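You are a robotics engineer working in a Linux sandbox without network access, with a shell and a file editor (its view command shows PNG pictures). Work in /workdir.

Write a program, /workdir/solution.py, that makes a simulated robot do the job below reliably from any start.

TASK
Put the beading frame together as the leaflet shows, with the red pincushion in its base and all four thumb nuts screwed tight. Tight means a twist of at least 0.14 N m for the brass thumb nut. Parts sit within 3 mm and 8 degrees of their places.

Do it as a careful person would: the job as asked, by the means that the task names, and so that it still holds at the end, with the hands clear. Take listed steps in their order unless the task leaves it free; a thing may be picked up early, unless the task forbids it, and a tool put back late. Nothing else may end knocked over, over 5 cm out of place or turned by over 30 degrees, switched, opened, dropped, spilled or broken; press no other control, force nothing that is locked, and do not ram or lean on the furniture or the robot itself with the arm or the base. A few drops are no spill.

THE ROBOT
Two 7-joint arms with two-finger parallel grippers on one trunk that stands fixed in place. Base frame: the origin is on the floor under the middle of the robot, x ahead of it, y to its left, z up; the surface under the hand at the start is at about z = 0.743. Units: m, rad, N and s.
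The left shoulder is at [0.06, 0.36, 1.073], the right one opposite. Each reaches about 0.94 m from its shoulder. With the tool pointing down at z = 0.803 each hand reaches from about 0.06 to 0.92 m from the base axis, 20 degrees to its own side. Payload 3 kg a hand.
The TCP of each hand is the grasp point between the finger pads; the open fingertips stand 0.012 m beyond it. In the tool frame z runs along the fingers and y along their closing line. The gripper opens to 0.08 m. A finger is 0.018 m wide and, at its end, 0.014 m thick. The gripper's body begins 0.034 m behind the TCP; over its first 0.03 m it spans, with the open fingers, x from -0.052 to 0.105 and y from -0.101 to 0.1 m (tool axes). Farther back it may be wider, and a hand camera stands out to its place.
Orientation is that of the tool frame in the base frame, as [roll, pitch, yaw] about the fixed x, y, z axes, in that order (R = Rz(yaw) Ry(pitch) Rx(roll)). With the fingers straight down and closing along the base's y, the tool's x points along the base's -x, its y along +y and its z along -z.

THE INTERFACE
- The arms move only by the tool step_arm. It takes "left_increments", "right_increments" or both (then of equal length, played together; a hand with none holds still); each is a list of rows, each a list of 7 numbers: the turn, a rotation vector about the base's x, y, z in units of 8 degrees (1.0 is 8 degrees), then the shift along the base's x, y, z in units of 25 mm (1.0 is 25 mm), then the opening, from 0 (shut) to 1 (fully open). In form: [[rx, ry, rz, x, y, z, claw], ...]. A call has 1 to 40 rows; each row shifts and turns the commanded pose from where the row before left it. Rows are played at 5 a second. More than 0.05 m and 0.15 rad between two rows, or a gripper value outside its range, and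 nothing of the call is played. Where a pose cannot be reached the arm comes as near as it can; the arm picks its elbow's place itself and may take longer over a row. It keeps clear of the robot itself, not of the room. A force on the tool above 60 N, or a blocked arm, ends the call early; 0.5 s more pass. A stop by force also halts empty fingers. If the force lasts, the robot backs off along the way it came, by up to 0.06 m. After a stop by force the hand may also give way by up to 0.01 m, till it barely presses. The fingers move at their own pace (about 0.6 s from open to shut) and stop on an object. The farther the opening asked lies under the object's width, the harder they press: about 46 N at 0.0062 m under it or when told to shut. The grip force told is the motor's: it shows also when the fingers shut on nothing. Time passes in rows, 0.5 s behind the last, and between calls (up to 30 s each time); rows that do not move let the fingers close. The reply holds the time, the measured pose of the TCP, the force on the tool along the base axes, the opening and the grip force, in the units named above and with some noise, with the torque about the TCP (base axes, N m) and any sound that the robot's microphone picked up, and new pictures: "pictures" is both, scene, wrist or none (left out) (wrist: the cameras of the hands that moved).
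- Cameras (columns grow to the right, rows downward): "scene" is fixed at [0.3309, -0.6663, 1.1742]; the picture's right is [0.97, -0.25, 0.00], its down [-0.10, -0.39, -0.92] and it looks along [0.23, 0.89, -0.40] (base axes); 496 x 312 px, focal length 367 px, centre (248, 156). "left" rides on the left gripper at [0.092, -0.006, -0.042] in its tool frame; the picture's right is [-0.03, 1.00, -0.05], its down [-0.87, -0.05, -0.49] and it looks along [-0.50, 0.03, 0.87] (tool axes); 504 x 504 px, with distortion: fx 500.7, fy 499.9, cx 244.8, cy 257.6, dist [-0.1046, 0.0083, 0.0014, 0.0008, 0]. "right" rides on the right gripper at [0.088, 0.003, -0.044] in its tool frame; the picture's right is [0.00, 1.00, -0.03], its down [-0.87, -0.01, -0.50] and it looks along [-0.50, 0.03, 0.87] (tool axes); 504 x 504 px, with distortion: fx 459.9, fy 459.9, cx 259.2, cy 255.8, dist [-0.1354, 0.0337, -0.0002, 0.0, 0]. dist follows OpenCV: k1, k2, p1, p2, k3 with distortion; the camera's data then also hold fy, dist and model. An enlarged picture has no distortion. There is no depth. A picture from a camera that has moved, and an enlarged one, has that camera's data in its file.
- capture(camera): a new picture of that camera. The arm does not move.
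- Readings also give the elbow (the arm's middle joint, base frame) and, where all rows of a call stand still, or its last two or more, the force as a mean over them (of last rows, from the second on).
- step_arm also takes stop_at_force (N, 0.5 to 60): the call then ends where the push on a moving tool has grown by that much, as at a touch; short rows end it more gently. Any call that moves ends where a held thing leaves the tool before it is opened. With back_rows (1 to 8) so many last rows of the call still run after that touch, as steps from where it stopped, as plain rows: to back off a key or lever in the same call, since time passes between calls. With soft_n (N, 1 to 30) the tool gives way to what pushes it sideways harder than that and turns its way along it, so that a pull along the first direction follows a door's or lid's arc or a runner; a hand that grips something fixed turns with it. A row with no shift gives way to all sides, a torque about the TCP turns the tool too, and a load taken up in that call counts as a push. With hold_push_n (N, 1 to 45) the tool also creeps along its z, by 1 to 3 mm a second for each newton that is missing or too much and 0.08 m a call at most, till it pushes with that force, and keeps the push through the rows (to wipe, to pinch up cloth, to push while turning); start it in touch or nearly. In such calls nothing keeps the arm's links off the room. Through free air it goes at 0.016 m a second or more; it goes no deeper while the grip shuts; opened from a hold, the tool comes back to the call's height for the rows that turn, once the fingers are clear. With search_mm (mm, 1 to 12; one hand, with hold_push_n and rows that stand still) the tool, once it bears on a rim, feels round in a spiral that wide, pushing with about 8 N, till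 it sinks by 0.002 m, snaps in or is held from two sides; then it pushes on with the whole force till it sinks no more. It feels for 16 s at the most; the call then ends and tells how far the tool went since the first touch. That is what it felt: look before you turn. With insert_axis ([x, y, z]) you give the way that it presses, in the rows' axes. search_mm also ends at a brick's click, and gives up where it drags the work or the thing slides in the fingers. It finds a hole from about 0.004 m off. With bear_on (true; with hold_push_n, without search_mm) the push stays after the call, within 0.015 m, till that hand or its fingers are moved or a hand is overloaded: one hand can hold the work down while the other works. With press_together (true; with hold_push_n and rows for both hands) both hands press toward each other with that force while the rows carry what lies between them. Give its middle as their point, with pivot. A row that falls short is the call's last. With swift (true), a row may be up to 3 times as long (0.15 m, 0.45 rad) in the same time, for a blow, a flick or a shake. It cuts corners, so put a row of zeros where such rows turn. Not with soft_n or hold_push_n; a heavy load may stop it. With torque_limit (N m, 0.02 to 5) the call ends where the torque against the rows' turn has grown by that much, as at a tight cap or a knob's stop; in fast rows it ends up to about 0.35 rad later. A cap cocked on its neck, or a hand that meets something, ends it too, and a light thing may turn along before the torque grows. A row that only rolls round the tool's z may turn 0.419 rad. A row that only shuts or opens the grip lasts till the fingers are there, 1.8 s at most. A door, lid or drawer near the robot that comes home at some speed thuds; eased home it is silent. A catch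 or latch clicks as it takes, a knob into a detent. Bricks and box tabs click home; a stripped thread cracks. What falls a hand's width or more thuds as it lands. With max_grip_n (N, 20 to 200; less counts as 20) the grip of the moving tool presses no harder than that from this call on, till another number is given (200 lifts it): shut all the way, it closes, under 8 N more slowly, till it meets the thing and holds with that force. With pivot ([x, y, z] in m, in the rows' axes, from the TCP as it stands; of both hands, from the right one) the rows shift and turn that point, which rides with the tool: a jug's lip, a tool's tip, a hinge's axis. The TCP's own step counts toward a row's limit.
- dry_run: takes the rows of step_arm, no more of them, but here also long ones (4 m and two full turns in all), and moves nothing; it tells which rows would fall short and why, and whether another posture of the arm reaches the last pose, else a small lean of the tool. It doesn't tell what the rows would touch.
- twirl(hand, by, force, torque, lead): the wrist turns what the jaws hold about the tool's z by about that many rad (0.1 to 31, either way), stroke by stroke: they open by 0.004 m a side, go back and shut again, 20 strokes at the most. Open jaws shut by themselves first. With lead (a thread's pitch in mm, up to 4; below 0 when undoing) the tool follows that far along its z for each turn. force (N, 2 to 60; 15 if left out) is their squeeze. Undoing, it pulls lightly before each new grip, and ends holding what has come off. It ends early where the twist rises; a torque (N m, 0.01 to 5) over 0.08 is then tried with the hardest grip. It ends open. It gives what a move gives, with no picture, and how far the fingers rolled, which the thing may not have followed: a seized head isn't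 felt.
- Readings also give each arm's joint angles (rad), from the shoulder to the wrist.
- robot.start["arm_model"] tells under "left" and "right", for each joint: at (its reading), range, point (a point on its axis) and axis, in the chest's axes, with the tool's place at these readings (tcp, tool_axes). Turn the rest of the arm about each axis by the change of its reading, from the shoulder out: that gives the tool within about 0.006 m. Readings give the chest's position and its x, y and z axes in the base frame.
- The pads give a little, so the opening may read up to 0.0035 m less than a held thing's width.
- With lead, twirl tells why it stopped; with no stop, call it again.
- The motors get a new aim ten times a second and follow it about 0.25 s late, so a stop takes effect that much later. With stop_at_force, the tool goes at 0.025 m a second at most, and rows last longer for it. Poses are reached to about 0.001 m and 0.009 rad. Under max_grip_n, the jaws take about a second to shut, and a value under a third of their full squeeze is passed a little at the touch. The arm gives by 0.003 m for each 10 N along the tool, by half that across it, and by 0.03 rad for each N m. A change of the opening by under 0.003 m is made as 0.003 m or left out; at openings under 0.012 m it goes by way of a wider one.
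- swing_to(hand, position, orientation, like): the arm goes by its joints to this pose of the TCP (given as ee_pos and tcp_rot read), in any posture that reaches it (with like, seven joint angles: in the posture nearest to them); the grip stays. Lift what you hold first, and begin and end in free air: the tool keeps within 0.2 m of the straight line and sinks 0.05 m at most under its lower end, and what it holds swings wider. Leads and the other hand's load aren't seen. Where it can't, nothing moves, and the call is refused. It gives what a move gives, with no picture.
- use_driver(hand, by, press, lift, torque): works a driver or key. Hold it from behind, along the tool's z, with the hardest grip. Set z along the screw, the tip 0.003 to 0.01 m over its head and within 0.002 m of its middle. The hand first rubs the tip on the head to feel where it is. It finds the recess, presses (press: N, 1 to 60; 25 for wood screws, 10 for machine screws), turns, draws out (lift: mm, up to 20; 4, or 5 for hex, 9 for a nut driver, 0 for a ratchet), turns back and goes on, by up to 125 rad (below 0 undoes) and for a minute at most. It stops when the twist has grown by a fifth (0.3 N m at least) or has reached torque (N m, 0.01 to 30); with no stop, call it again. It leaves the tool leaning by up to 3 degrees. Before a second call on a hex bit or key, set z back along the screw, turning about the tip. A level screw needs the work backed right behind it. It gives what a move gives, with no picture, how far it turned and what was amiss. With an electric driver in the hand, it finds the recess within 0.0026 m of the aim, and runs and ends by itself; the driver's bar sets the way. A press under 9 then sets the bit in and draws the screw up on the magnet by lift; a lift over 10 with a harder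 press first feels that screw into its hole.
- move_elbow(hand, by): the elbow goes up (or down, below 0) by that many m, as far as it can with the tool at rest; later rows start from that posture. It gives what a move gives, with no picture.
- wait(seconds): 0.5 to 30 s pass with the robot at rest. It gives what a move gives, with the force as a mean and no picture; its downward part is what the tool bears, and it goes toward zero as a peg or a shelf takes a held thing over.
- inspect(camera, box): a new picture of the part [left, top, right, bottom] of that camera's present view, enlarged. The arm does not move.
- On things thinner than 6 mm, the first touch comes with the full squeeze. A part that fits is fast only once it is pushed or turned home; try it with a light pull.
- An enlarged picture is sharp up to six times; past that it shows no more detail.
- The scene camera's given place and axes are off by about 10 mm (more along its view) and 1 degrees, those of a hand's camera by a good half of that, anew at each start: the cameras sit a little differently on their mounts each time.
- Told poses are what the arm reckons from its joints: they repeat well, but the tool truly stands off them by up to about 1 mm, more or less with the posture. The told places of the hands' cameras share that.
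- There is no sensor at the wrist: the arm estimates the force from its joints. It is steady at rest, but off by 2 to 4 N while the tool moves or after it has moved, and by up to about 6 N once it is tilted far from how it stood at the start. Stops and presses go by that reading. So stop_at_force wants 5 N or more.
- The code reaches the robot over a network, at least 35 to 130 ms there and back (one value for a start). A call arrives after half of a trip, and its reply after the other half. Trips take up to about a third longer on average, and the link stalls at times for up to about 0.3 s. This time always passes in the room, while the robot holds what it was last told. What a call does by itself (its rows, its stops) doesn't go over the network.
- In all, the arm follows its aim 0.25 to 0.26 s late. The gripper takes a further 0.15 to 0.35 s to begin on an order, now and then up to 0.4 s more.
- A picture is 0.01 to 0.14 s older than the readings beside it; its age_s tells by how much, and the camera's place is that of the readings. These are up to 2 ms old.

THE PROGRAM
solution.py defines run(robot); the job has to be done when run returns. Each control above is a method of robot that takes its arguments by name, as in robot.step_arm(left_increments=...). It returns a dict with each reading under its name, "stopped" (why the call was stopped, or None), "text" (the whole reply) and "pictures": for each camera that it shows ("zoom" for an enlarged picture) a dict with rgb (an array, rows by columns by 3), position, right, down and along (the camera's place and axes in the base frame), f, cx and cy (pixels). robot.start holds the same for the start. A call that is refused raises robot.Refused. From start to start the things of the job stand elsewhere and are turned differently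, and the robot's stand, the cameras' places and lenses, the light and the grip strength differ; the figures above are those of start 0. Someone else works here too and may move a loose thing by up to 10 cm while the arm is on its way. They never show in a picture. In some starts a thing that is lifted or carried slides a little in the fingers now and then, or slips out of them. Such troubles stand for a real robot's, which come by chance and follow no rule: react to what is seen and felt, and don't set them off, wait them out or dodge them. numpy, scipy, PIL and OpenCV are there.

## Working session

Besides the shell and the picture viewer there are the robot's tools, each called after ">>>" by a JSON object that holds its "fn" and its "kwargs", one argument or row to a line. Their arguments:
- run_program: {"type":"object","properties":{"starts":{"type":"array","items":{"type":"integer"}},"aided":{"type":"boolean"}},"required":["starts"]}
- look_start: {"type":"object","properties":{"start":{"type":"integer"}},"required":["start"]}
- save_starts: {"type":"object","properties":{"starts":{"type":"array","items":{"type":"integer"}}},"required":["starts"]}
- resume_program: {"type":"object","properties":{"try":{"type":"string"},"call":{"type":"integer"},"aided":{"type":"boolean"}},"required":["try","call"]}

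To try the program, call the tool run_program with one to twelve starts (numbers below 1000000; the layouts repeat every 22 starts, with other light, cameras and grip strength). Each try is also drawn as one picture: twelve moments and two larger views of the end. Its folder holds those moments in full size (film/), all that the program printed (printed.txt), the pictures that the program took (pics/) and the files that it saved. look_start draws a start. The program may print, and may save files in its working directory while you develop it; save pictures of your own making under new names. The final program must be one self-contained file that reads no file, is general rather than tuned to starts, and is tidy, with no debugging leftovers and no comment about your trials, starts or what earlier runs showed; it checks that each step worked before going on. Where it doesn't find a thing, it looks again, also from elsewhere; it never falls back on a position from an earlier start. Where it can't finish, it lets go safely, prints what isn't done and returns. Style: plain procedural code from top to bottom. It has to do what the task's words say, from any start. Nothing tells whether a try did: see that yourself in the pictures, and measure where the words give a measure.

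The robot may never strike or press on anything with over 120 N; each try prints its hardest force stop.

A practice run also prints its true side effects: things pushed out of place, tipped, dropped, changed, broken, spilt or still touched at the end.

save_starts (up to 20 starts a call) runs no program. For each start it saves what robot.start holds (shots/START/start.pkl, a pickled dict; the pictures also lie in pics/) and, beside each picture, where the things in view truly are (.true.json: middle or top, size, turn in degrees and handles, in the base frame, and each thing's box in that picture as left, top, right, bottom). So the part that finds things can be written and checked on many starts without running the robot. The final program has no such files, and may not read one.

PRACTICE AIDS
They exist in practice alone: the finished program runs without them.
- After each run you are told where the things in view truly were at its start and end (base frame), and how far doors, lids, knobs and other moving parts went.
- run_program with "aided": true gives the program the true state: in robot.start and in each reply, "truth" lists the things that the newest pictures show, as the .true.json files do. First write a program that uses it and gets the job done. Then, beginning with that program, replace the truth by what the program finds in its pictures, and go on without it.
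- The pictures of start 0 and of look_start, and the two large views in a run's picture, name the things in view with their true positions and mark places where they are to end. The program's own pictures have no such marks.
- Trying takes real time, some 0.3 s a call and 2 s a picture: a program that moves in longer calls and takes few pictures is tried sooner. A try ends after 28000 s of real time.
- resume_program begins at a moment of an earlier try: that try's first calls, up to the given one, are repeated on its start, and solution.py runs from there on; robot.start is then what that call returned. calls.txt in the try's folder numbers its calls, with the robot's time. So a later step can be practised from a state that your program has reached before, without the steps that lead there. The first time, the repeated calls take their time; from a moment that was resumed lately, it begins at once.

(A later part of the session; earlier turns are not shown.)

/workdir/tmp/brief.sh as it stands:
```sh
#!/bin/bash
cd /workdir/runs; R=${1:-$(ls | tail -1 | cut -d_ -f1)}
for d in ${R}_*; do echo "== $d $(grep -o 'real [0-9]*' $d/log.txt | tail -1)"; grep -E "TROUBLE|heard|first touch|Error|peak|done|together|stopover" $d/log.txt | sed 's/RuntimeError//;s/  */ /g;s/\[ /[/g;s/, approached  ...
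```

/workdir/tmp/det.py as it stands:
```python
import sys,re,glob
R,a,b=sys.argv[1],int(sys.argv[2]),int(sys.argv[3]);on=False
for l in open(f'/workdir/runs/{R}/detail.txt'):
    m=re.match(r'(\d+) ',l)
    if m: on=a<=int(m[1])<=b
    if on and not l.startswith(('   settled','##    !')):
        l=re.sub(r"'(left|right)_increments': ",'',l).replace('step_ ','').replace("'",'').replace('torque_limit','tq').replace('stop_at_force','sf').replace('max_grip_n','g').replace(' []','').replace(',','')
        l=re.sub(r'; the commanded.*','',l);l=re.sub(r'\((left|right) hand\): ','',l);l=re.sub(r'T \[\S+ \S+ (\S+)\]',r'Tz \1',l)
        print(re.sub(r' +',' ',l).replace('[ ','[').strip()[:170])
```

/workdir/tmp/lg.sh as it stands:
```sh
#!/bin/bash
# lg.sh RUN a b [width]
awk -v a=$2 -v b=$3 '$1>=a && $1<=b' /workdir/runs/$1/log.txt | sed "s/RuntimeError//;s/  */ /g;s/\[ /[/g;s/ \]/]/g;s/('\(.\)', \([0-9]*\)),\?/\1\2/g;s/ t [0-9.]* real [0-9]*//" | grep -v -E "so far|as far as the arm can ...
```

```bash
cd /workdir && tmp/brief.sh
```

```text
== 029_start12 real 1766
1161 The frame is together and its four nuts are tight.
1161 peak MB 282 cpu 84
== 029_start16 real 2538
862 TROUBLE ('the frame is not where it was')
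1027 TROUBLE ('the frame is not where it was')
1400 TROUBLE ('the frame is not where it was')
1410 The frame is together and its four nuts are tight.
1410 peak MB 280 cpu 98
== 029_start17 real 4022
575 TROUBLE ('the roller lies otherwise than it seemed')
4135 Not done: roller, nut, nut, nut, nut.
4135 peak MB 280 cpu 295
== 029_start19 real 2083
214 TAKE leg right [774.4 -210.3 826.2] cost 4.3 tilt 0 open 34 stopover
800 TROUBLE ('something kept the fingers from the nut')
823 TROUBLE ('something kept the fingers from the nut')
1045 TROUBLE ('something kept the fingers from the nut')
1065 TROUBLE ('something kept the fingers from the nut')
1271 TROUBLE ('something kept the fingers from the nut')
1294 TROUBLE ('something kept the fingers from the nut')
1315 TROUBLE ('something kept the fingers from the nut')
1335 TROUBLE ('something kept the fingers from the nut')
1360 TROUBLE ('something kept the fingers from the nut')
: something kept the fingers from the nut
 if _TR['bad']>=9: raise KeyError('too many')
KeyError: 'too many'
1360 peak MB 280 cpu 148
== 029_start20 real 2382
1114 TROUBLE ('the nut lies otherwise than it seemed')
1135 TROUBLE ('the nut cannot be brought to its place')
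1299 The frame is together and its four nuts are tight.
1299 peak MB 372 cpu 148
== 029_start4 real 3443
572 ! the left tool went since the first touch: [0.0058, 0.0024, 0.0003]
1471 The frame is together and its four nuts are tight.
1471 peak MB 282 cpu 90
== 029_start7 real 4397
221 TAKE leg right [762.9 -203.2 813.1] cost 5.3 tilt 0 open 33 stopover
270 TROUBLE ('the leg left the fingers')
313 TAKE leg right [778.9 -151.2 813.1] cost 5.3 tilt 0 open 33 stopover
377 TROUBLE ('the leg cannot be brought there as it is held')
387 TROUBLE ('the leg cannot be brought there as it is held')
397 TROUBLE ('the leg cannot be brought there as it is held')
526 TAKE leg left [475.1 0.2 751.7] cost 6.7 tilt 8 open 33 stopover
2149 TROUBLE ('the frame is not where it was')
2162 The frame is together and its four nuts are tight.
2162 peak MB 280 cpu 124
== 029_start8 real 2210
215 ! the right tool went since the first touch: [0.0014, 0.0, -0.014]
1260 The frame is together and its four nuts are tight.
1260 peak MB 276 cpu 82
```

```bash
cd /workdir; tmp/lg.sh 029_start17 440 690 140 | grep -v -E "hold|lower"; tmp/lg.sh 029_start19 760 870 140 | grep -v -E "hold|lower| nut [lr].*gap"; python3 tmp/det.py 029_start19 794 800 | cut -c1-150;  python3 tmp/det.py 029_start19 1265 1271 | cut -c1-150; tmp/lg.sh 029_start19 1020 1360 140 | grep TAKE
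```

```text
458 seat [694.7 -27.8 835.] [0.5 0.6 -0.2] [0. 0. -0.1] 0.59 0.69 tilt 8
477 sits [1.4 0.3 -0.5] [-0.1 0.1 0.1] 0.64
502 examine roller [0.2 0.5 -0.] tilt 0 0.70
502 TAKE roller left [718.9 401.7 781.5] cost 2.9 tilt 15 open 26 
536 seat [780.8 38.7 846.2] [0.2 0.2 0.5] [0. -0. -0.1] 0.60 0.67 tilt 15
556 sits [0.7 0.1 -0.6] [-0.2 -0.4 0.1] 0.65
575 examine roller [-1.1 -10.3 -0.4] tilt 90 0.57
575 TAKE roller left [718.5 355.3 781.1] cost 50.2 tilt 0 open 35 
575 TROUBLE ('the roller lies otherwise than it seemed')
588 examine roller [0.6 0.4 -0.7] tilt 180 0.63
588 TAKE roller left [780.8 39. 847.9] cost 0.8 tilt 8 open 35 
618 seat [664. 76.1 845.6] [0.8 -0.2 -0.1] [-0. 0. -0.1] 0.51 0.69 tilt 8
637 sits [0.6 -0.2 -0.2] [0.1 0.2 -0.1] 0.68
647 examine roller [0.4 -0.3 -0.] tilt 0 0.63
647 TAKE roller left [663.2 76.1 848.6] cost 0.8 tilt 7 open 35 
670 seat [781.1 38.2 845.6] [0.5 -0.3 0.] [0. 0. -0.1] 0.61 0.73 tilt 8
690 sits [0.9 -0.4 -0.1] [-0.1 -0. -0.2] 0.63
792 examine nut [0.1 -0.2 0.1] tilt 0 0.65
792 TAKE nut right [734.3 -366.1 763.4] cost 1.2 tilt 15 open 39 
800 TROUBLE ('something kept the fingers from the nut')
815 examine nut [0.1 -0. 0.1] tilt 0 0.72
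815 TAKE nut right [734.8 -365.2 765.9] cost 1.8 tilt 15 open 39 
823 TROUBLE ('something kept the fingers from the nut')
839 examine nut [-1.3 0.8 -0.8] tilt 0 0.73
839 TAKE nut left [599.9 -267.5 762.2] cost 1.3 tilt 23 open 39 
859 seat [834.1 101.7 860.6] [-0.3 -0.8 -0.7] [0. 0. 0.] 0.66 0.64 tilt 23
796 1151.6 r {2 sf: 10} [733.3 -368. 787.1] F [-0.6 0.3 -0.1] Tz 0.0 w 0.0396
797 1152.3 r {1 sf: 10} [733.1 -367.1 787.9] F [-1.5 0.6 -1.2] Tz -0.16 w 0.0396
798 1153.1 r {1 sf: 10} [734.6 -366.5 786.9] F [0.0 0.2 -1.8] Tz -0.22 w 0.0396
799 1154.8 r {1 sf: 10} [734.3 -366.5 769.1] F [0.1 1.6 0.7] Tz -0.06 w 0.0396 ["stopped in row 1 the force on the tool changed by as much as was aske
800 1155.8 r {2} [734.5 -365.8 823.2] F [-0.3 -1.4 -3.2] Tz -0.1 w 0.0396
## TROUBLE RuntimeError(something kept the fingers from the nut)
1265 2024.5 r {2 sf: 10} [737.3 -367.2 789.3] F [1.3 -0.6 -1.6] Tz -0.06 w 0.04
1266 2025.3 r {1 sf: 10} [736.3 -365.6 789.1] F [2.8 -0.7 -1.8] Tz 0.12 w 0.04
1267 2026.0 r {1 sf: 10} [735.6 -366.3 789.9] F [0.5 -0.1 -1.9] Tz -0.07 w 0.04
1268 2026.8 r {1 sf: 10} [735.6 -366.2 790.1] F [-0.1 -0.4 -2.7] Tz -0.01 w 0.04
1269 2027.6 r {1 sf: 10} [735.2 -365.6 789.7] F [1.2 2.1 -1.6] Tz 0.16 w 0.04
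1270 2029.5 r {1 sf: 10} [735.8 -365.5 769.1] F [-0.9 1.9 -0.4] Tz 0.04 w 0.04 ["stopped in row 1 the force on the tool changed by as much as was aske
1271 2030.6 r {2} [733.7 -366.3 825.7] F [0.6 0.3 -1.4] Tz 0.1 w 0.04
## TROUBLE RuntimeError(something kept the fingers from the nut)
1037 TAKE nut right [648.9 -391.7 765.9] cost 1.7 tilt 23 open 39 
1058 TAKE nut right [733.4 -365. 765.9] cost 2.5 tilt 15 open 39 
1079 TAKE nut right [647.2 -391.2 763.5] cost 2.1 tilt 23 open 39 
1259 TAKE nut right [735.1 -365.8 765.7] cost 4.1 tilt 15 open 39 
1285 TAKE nut right [733.8 -367. 765.8] cost 5.3 tilt 15 open 34 
1307 TAKE nut right [735.1 -366.9 765.5] cost 7.3 tilt 23 open 39 
1326 TAKE nut right [733.3 -366.4 765.9] cost 8.7 tilt 7 open 34 
1351 TAKE nut right [733.8 -366.4 763.4] cost 10.0 tilt 15 open 34 
```

```bash
cd /workdir && wc -l src/*.py && cat src/10_base.py src/15_shapes.py src/20_arm.py
```

```text
   100 src/10_base.py
   107 src/15_shapes.py
   185 src/20_arm.py
   147 src/30_cam.py
   204 src/40_fit.py
    83 src/50_relief.py
   250 src/55_find.py
   221 src/60_room.py
   193 src/65_plan.py
   349 src/70_act.py
   128 src/80_nuts.py
    86 src/90_main.py
  2053 total
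"""Assembles the beading frame: pincushion, four legs, two slats, two rollers, four thumb nuts."""
import contextlib
import itertools

import cv2
import numpy as np
from scipy import ndimage
from scipy.fft import fft2, ifft2
from scipy.optimize import least_squares, linear_sum_assignment
from scipy.spatial.transform import Rotation

HANDS = ("left", "right")
OTHER = {"left": "right", "right": "left"}
SIDE = {"left": 1.0, "right": -1.0}
X, Y, Z = np.eye(3)
DOWN = np.diag([-1.0, 1.0, -1.0])
MM = 0.001
DEG = np.pi / 180
NOMINAL_TABLE = 0.743


# ---------------------------------------------------------------- poses (4 x 4 matrices)

def unit(v):
    return v / np.maximum(np.linalg.norm(v, axis=-1, keepdims=True), 1e-12)


def length(v):
    return np.linalg.norm(v, axis=-1)


def dot(a, b):
    return (a * b).sum(-1)


def wrap(angle, period=2 * np.pi):
    return (angle + period / 2) % period - period / 2


def turn(vector):
    return Rotation.from_rotvec(vector).as_matrix()


def turn_vector(rot):
    return Rotation.from_matrix(rot).as_rotvec()


def turn_between(a, b):
    axis = np.cross(a, b)
    return unit(axis) * np.arctan2(length(axis), dot(a, b))


def pose(place=(0, 0, 0), rot=np.eye(3)):
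    place, rot = np.asarray(place, float), np.asarray(rot, float)
    out = np.zeros(np.broadcast_shapes(place.shape[:-1], rot.shape[:-2]) + (4, 4))
    out[..., :3, :3], out[..., :3, 3], out[..., 3, 3] = rot, place, 1
    return out


def place_of(frame):
    return frame[..., :3, 3]


def rot_of(frame):
    return frame[..., :3, :3]


def inverse(frame):
    return np.linalg.inv(frame)


def shifted(frame, by):
    return pose(place_of(frame) + by, rot_of(frame))


def nudged(frame, change):
    """The frame after a small turn and shift in its own axes."""
    return frame @ pose(change[..., 3:6], turn(change[..., :3]))


def spun(frame, centre, angles):
    """The frame's poses after turns by those angles, clockwise from above, round the centre."""
    return pose(centre, turn(-np.reshape(angles, (-1, 1)) * Z)) @ pose(-centre) @ frame


def rotate(frame, vectors):
    return vectors @ np.swapaxes(rot_of(frame), -1, -2)


def apply(frame, points):
    points = np.asarray(points, float)
    if points.ndim == 1:
        return rot_of(frame) @ points + place_of(frame)
    return rotate(frame, points) + place_of(frame)[..., None, :]


def grid(*axes):
    return np.stack(np.meshgrid(*axes, indexing="ij"), -1).reshape(-1, len(axes))


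# ---------------------------------------------------------------- shapes of the parts

# Millimetres at scale 1. Solids are (form, middle, half sizes). A "rod" runs along x; a "post" runs
# along z and has its lower and upper radius for half sizes.
# Holes are (form, middle of the rim, half width, side that it opens to).
DRAWINGS = {
    "base": {"solids": [("box", (0, 0, -13), (120, 90, 13))],
             "holes": [("box", (0, 0, 0), 5.7, 1)] + [("box", (x, y, 0), 6.6, 1) for x in (-95, 95) for y in (-65, 65)]},
    "leg": {"solids": [("box", (0, 0, 30), (10, 10, 30)), ("box", (0, 0, -6.8), (6, 6, 8.8)),
                       ("post", (0, 0, 73.8), (3, 3, 13.8)), ("post", (0, 0, 88.2), (3, 1.9, 0.6))],
            "holes": []},
    "slat": {"solids": [("box", (0, 0, 0), (83, 12.1, 5))],
             "holes": [("post", (x, 0, 5 * side), 3.8, side) for x in (-65, 65) for side in (-1, 1)]},
    "roller": {"solids": [("rod", (0, 0, 0), (75.4, 11.5, 11.5))] + [("box", (x, 0, 0), (20, 11.1, 6)) for x in (-95, 95)],
               "holes": [("post", (x, 0, 6 * side), 3.8, side) for x in (-95, 95) for side in (-1, 1)]},
    "nut": {"solids": [("post", (0, 0, 1.25), (13, 13, 4.75)), ("post", (0, 0, 6.5), (13, 12.05, 0.5)),
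                       ("post", (0, 0, -5.25), (9, 13, 1.75))],
            "holes": [("post", (0, 0, -7), 4.1, -1)]},
    "cushion": {"solids": [("ball", (0, 0, 19.2), (21.7, 21.7, 14.3)), ("post", (0, 0, 4), (15, 16.3, 4)),
                           ("post", (0, 0, -7.5), (5, 5, 7.5)), ("post", (0, 0, 33.3), (5.1, 5.1, 0.3))],
                "holes": []},
}
CORNER, OUTLINE, RIM, ROUNDED = 0, 1, 2, 3
ROUNDING = 0.95 * MM
STUD_TIP = 88.8 * MM


def ring(count, phase=0.0):
    angles = (np.arange(count) + phase) * 2 * np.pi / count
    return np.c_[np.cos(angles), np.sin(angles), np.zeros(count)]


def spread(half):
    count = int(np.clip(half / 1.5, min(5, half + 0.5), 24))
    return ((np.arange(count) + 1) / (count + 1) * 2 - 1)[:, None] * half


def solid_edges(form, half):
    """Samples of a solid's edges: point, direction, the normals of both faces, and the kind of edge."""
    if form == "box":
        for axis, one, two in itertools.product(range(3), (-1, 1), (-1, 1)):
            along, first, second = np.roll(np.eye(3), -axis, axis=0) * [[1], [one], [two]]
            yield (first + second) * half + spread(half[axis]) * along, along, first, second, ROUNDED
    elif form == "post":
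        lower, upper, height = half
        out, slope = ring(int(np.clip(upper * 3, 16, 36))), Z * (lower - upper) / (2 * height)
        yield out * upper + Z * height, np.cross(Z, out), out if height > 1 else Z, Z, CORNER
        if height > 1:
            yield out * lower - Z * height, np.cross(Z, out), unit(out + slope), -Z, CORNER
            for level in spread(height):
                yield (ring(32) * np.interp(level, [-height, height], [lower, upper]) + level * Z, Z,
                       ring(32, -0.5) + slope, ring(32, 0.5) + slope, OUTLINE)
    elif form == "rod":
        for *vectors, kind in solid_edges("post", np.roll(half, -1)):
            yield *(np.roll(v, 1, axis=-1) for v in vectors), kind
    else:
        def globe(latitude, phase=0.0):
            return ring(24, phase) * np.cos(latitude * DEG) + Z * np.sin(latitude * DEG)
        for level in range(-75, 76, 15):
            for first, second in ((globe(level, -0.5), globe(level, 0.5)), (globe(level - 7.5), globe(level + 7.5))):
                yield globe(level) * half, np.zeros(3), unit(first / half), unit(second / half), OUTLINE


def hole_edges(form, half, side):
    if form == "box":
        for out in ring(4):
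            yield out * half + spread(half) * np.cross(Z, out), np.cross(side * Z, out), side * Z, side * Z, RIM
    else:
        yield ring(20) * half, np.cross(side * Z, ring(20)), side * Z, side * Z, RIM


def skin_points(solids):
    """Points close together on the surface of the solids."""
    points = np.vstack([middle + grid(*(np.linspace(-size, size, int(size / 0.0007) + 2) for size in half)) for _, middle, half in solids])
    return points[abs(distance_to(solids, points) + 0.0006) < 0.0007]


def make_shape(drawing, scale, skin=False):
    samples = []
    for form, middle, half in drawing["solids"]:
        samples += [(middle, *edge) for edge in solid_edges(form, np.array(half, float))]
    for form, middle, half, side in drawing["holes"]:
        samples += [(middle, *edge) for edge in hole_edges(form, half, side)]
    rows = np.vstack([np.hstack(np.broadcast_arrays((point + middle) * scale * MM, *rest)) for middle, point, *rest in samples])
    solids = [(form, np.array(middle) * scale * MM, np.array(half) * scale * MM) for form, middle, half in drawing["solids"]]
    return {"solids": solids, "skin": skin_points(solids) if skin else None, "points": rows[:, :3],
            "directions": rows[:, 3:6], "normals": (rows[:, 6:9], rows[:, 9:12]), "kinds": rows[:, 12]}


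def distance_to(solids, points):
    """Signed distance of points, given in the solids' own frame, from the nearest of the solids."""
    nearest = np.full(points.shape[:-1], np.inf)
    for form, middle, half in solids:
        x, y, z = np.moveaxis(abs(points - middle), -1, 0)
        if form == "box":
            gaps = [x - half[0], y - half[1], z - half[2]]
        elif form == "post":
            gaps = [np.hypot(x, y) - np.interp(points[..., 2] - middle[2], [-half[2], half[2]], half[:2]), z - half[2]]
        elif form == "rod":
            gaps = [x - half[0], np.hypot(y, z) - half[2]]
        else:
            gaps = [length(points - middle) * (1 - 1 / (length((points - middle) / half) + 1e-9))]
        outside = np.sqrt(sum(np.maximum(gap, 0) ** 2 for gap in gaps))
        nearest = np.minimum(nearest, outside + np.minimum(np.max(gaps, axis=0), 0))
    return nearest


# ---------------------------------------------------------------- the arms

UPPER_ARM, FOREARM, FOREARM_BEND = 0.3266, 0.3928, 0.2116
WRIST_OFFSET, TOOL_LENGTH = 0.088, 0.207
LONGEST_SPAN = 0.71
ROLL_RANGE = (-3.55, 1.98)
FULL_OPENING = 0.08


def shoulder(hand):
    return np.array([0.06, 0.36 * SIDE[hand], 1.073])


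def arm_shape(hand, tip, along):
    """Elbow, wrist, forearm direction and wrist offset direction of an arm that keeps its elbow up."""
    flange = tip - TOOL_LENGTH * along
    forearm = unit((flange - shoulder(hand)) * [1, 1, 0]) - 0.35 * Z
    for _ in range(5):
        outward = unit(forearm - dot(forearm, along)[..., None] * along)
        wrist = flange - WRIST_OFFSET * outward
        line = unit(wrist - shoulder(hand))
        span = np.clip(length(wrist - shoulder(hand)), 0.1, UPPER_ARM + FOREARM - 1e-6)[..., None]
        part = (span ** 2 + UPPER_ARM ** 2 - FOREARM ** 2) / (2 * span)
        elbow = shoulder(hand) + part * line + np.sqrt(UPPER_ARM ** 2 - part ** 2) * unit(Z - line * line[..., 2:])
        link = unit(wrist - elbow)
        forearm = np.cos(FOREARM_BEND) * link - np.sin(FOREARM_BEND) * unit(Z - link * link[..., 2:])
    return elbow, wrist, forearm, outward


def wrist_roll(hand, tool):
    """The angle of the last joint at that tool pose."""
    along, back = tool[..., :3, 2], -tool[..., :3, 0]
    outward = arm_shape(hand, place_of(tool), along)[3]
    angle = SIDE[hand] * np.arctan2(dot(np.cross(back, outward), along), dot(back, outward))
    return wrap(angle - np.mean(ROLL_RANGE)) + np.mean(ROLL_RANGE)


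def rolled(hand, tip, along, roll):
    """The tool pose with that tip, direction and angle of the last joint."""
    outward = arm_shape(hand, tip, along)[3]
    across = SIDE[hand] * np.sin(roll) * np.cross(along, outward) - np.cos(roll) * outward
    return pose(tip, np.stack([across, np.cross(along, across), along], -1))


def strain(hand, tool):
    """0 where the arm reaches the tool pose with ease, 1 or more where it does not reach it."""
    along = tool[..., :3, 2]
    _, wrist, forearm, _ = arm_shape(hand, place_of(tool), along)
    span = length(wrist - shoulder(hand))
    radius = length((wrist - shoulder(hand))[..., :2])
    bend = np.arccos(np.clip(dot(forearm, along), -1, 1))
    roll = abs(wrist_roll(hand, tool) - np.mean(ROLL_RANGE)) - np.ptp(ROLL_RANGE) / 2
    twist = np.arccos(np.clip(dot(unit(np.cross(forearm, along)), unit(np.cross(Z, forearm))), -1, 1))
    return np.max([1 + (span - LONGEST_SPAN) / 0.05, (0.30 - radius) / 0.08, (0.55 - bend) / 0.25,
                   (twist - 0.9) / 0.6, 1 + roll / 0.3, 0 * span], axis=0)


def tool_path(hand, start, end):
    """Tool poses along the straight line, turning the way that keeps the last joint in its range."""
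    rolls = wrist_roll(hand, start), wrist_roll(hand, end)
    shift = place_of(end) - place_of(start)
    twist = turn_vector(rot_of(end) @ rot_of(start).T)
    steps = int(max(length(shift) / 0.035, length(twist) / 0.11, abs(rolls[1] - rolls[0]) / 0.11)) + 1
    share = np.linspace(0, 1, steps + 1)[1:, None]
    tips = place_of(start) + share * shift
    if abs(rolls[1] - rolls[0]) < 1.0:
        return pose(tips, turn(share * twist) @ rot_of(start))
    along = turn(share * turn_between(start[:3, 2], end[:3, 2])) @ start[:3, 2]
    return rolled(hand, tips, along, rolls[0] + share * (rolls[1] - rolls[0]))


def joint_axes(job, hand):
    """Direction and a point of each joint's axis as the arm stands now."""
    model, chain, axes = job["now"]["arm_model"][hand], pose(job["now"]["chest position"]), []
    for axis, point, change in zip(unit(np.array(model["axis"])), np.array(model["point"]),
                                   np.subtract(job["now"][hand + "_joint angles"], model["at"])):
        axes.append((rotate(chain, axis), apply(chain, point)))
        chain = chain @ pose(point, turn(axis * change)) @ pose(-point)
    return axes


def call(job, control, **arguments):
    reply = getattr(job["robot"], control)(**arguments)
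    job["now"].update(reply)
    job["at_rest"] = control in ("wait", "inspect")
    return reply


def tool_pose(job, hand):
    now = job["now"]
    return pose(now[hand + "_ee_pos"], Rotation.from_euler("xyz", now[hand + "_tcp_rot"]).as_matrix())


def holding(job, hand):
    return job["held"] if job["held"] and job["held"]["hand"] == hand else None


def apart(one, two):
    return length(place_of(one) - place_of(two)) > 0.006 or length(turn_vector(rot_of(one) @ rot_of(two).T)) > 0.06


def follow(job, hand, path, exact=True, **options):
    """Plays the tool poses as rows. Tells whether a stop that the options ask for ended the move."""
    rows, last = [], job["aim"][hand]
    for tool in path:
        twist, shift = turn_vector(rot_of(tool) @ rot_of(last).T), place_of(tool) - place_of(last)
        only_rolls = length(shift) + length(np.cross(twist, tool[:3, 2])) < 1e-9
        parts = int(max(length(twist) / (0.4 if only_rolls else 0.14), length(shift) / 0.045)) + 1
        rows += [[*(twist / (8 * DEG) / parts), *(shift / 0.025 / parts), job["opening"][hand] / FULL_OPENING]] * parts
        last = tool
    for first in range(0, len(rows), 40):
        stopped = call(job, "step_arm", **{hand + "_increments": np.round(rows[first:first + 40], 7).tolist()}, **options)["stopped"]
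        if stopped:
            break
    reached = tool_pose(job, hand)
    job["aim"][hand] = reached if stopped or apart(reached, last) or "hold_push_n" in options else last
    if (held := holding(job, hand)) and (job["now"][hand + "_grip_width"] < 0.5 * held["width"] or "left the tool" in str(stopped)):
        job.update(held=None, last_seen=place_of(reached), searches=0)
        job["opening"][hand] = FULL_OPENING
        raise RuntimeError(f"the {held['kind']} left the fingers")
    if (stopped or exact and apart(reached, last)) and not options.keys() & {"stop_at_force", "torque_limit", "hold_push_n"}:
        raise RuntimeError(f"the {hand} hand did not get there: {stopped or 'out of reach'}")
    return bool(stopped)


def move(job, hand, tool, **options):
    return follow(job, hand, tool_path(hand, job["aim"][hand], tool), **options)


def lift_elbow(job, hand):
    """Brings the elbow back up if it has swung out, since reach and clearance are planned with it up."""
    tool = job["aim"][hand]
    if job["now"][hand + "_elbow"][2] < arm_shape(hand, place_of(tool), tool[:3, 2])[0][2] - 0.022:
        call(job, "move_elbow", hand=hand, by=0.4)
        job["aim"][hand] = tool_pose(job, hand)


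def centre_elbow(job, hand):
    """Brings the elbow exactly over the line from shoulder to wrist. The hand has to be in free air."""
    lift_elbow(job, hand)
    tool, angles = job["aim"][hand], job["now"][hand + "_joint angles"]
    x, y, _ = arm_shape(hand, place_of(tool), tool[:3, 2])[1] - shoulder(hand)
    if abs(angles[2]) > 0.18:
        with contextlib.suppress(job["robot"].Refused):
            call(job, "swing_to", hand=hand, position=place_of(tool).tolist(),
                 orientation=Rotation.from_matrix(rot_of(tool)).as_euler("xyz").tolist(),
                 like=[float(-SIDE[hand] * np.arctan2(y, x)), angles[1], 0.0, *angles[3:]])


def wall_gap(job, points):
    foot, normal = job["wall"]
    return (foot - points) @ normal


def cruise(job, hand, path):
    """Follows a path through free air. Where the arm has little room it goes bit by bit, so that the elbow cannot drift out."""
    tight = wall_gap(job, arm_shape(hand, place_of(path), path[:, :3, 2])[0]).min() < 0.3
    tight |= "maps" in job and room_under(arm_points(hand, path)[:, 5:], job["maps"]["arm"]).min() < 0.07
    for piece in np.array_split(path, 1 + tight * (len(path) // 7)):
        if tight:
            centre_elbow(job, hand)
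        follow(job, hand, piece, exact=False)
    (centre_elbow if tight else lift_elbow)(job, hand)


def cruise_to(job, hand, tool):
    cruise(job, hand, tool_path(hand, job["aim"][hand], tool))


def settle(job, hand, tool, tolerance=0.3 * MM, **options):
    """Moves to the pose and takes out the sideways error that friction in the joints leaves."""
    for _ in range(6):
        if move(job, hand, tool, **options):
            return True
        reached = tool_pose(job, hand)
        shift, twist = place_of(reached) - place_of(tool), turn_vector(rot_of(reached) @ rot_of(tool).T)
        if length(shift[:2]) < tolerance and abs(twist[2]) < tolerance / 0.08:
            break
        job["aim"][hand] = pose(place_of(tool) + 0.6 * shift, turn(0.5 * twist) @ rot_of(tool))
    return False


def set_opening(job, hand, opening, **options):
    job["opening"][hand] = min(opening, FULL_OPENING)
    follow(job, hand, [job["aim"][hand]], **options)
```

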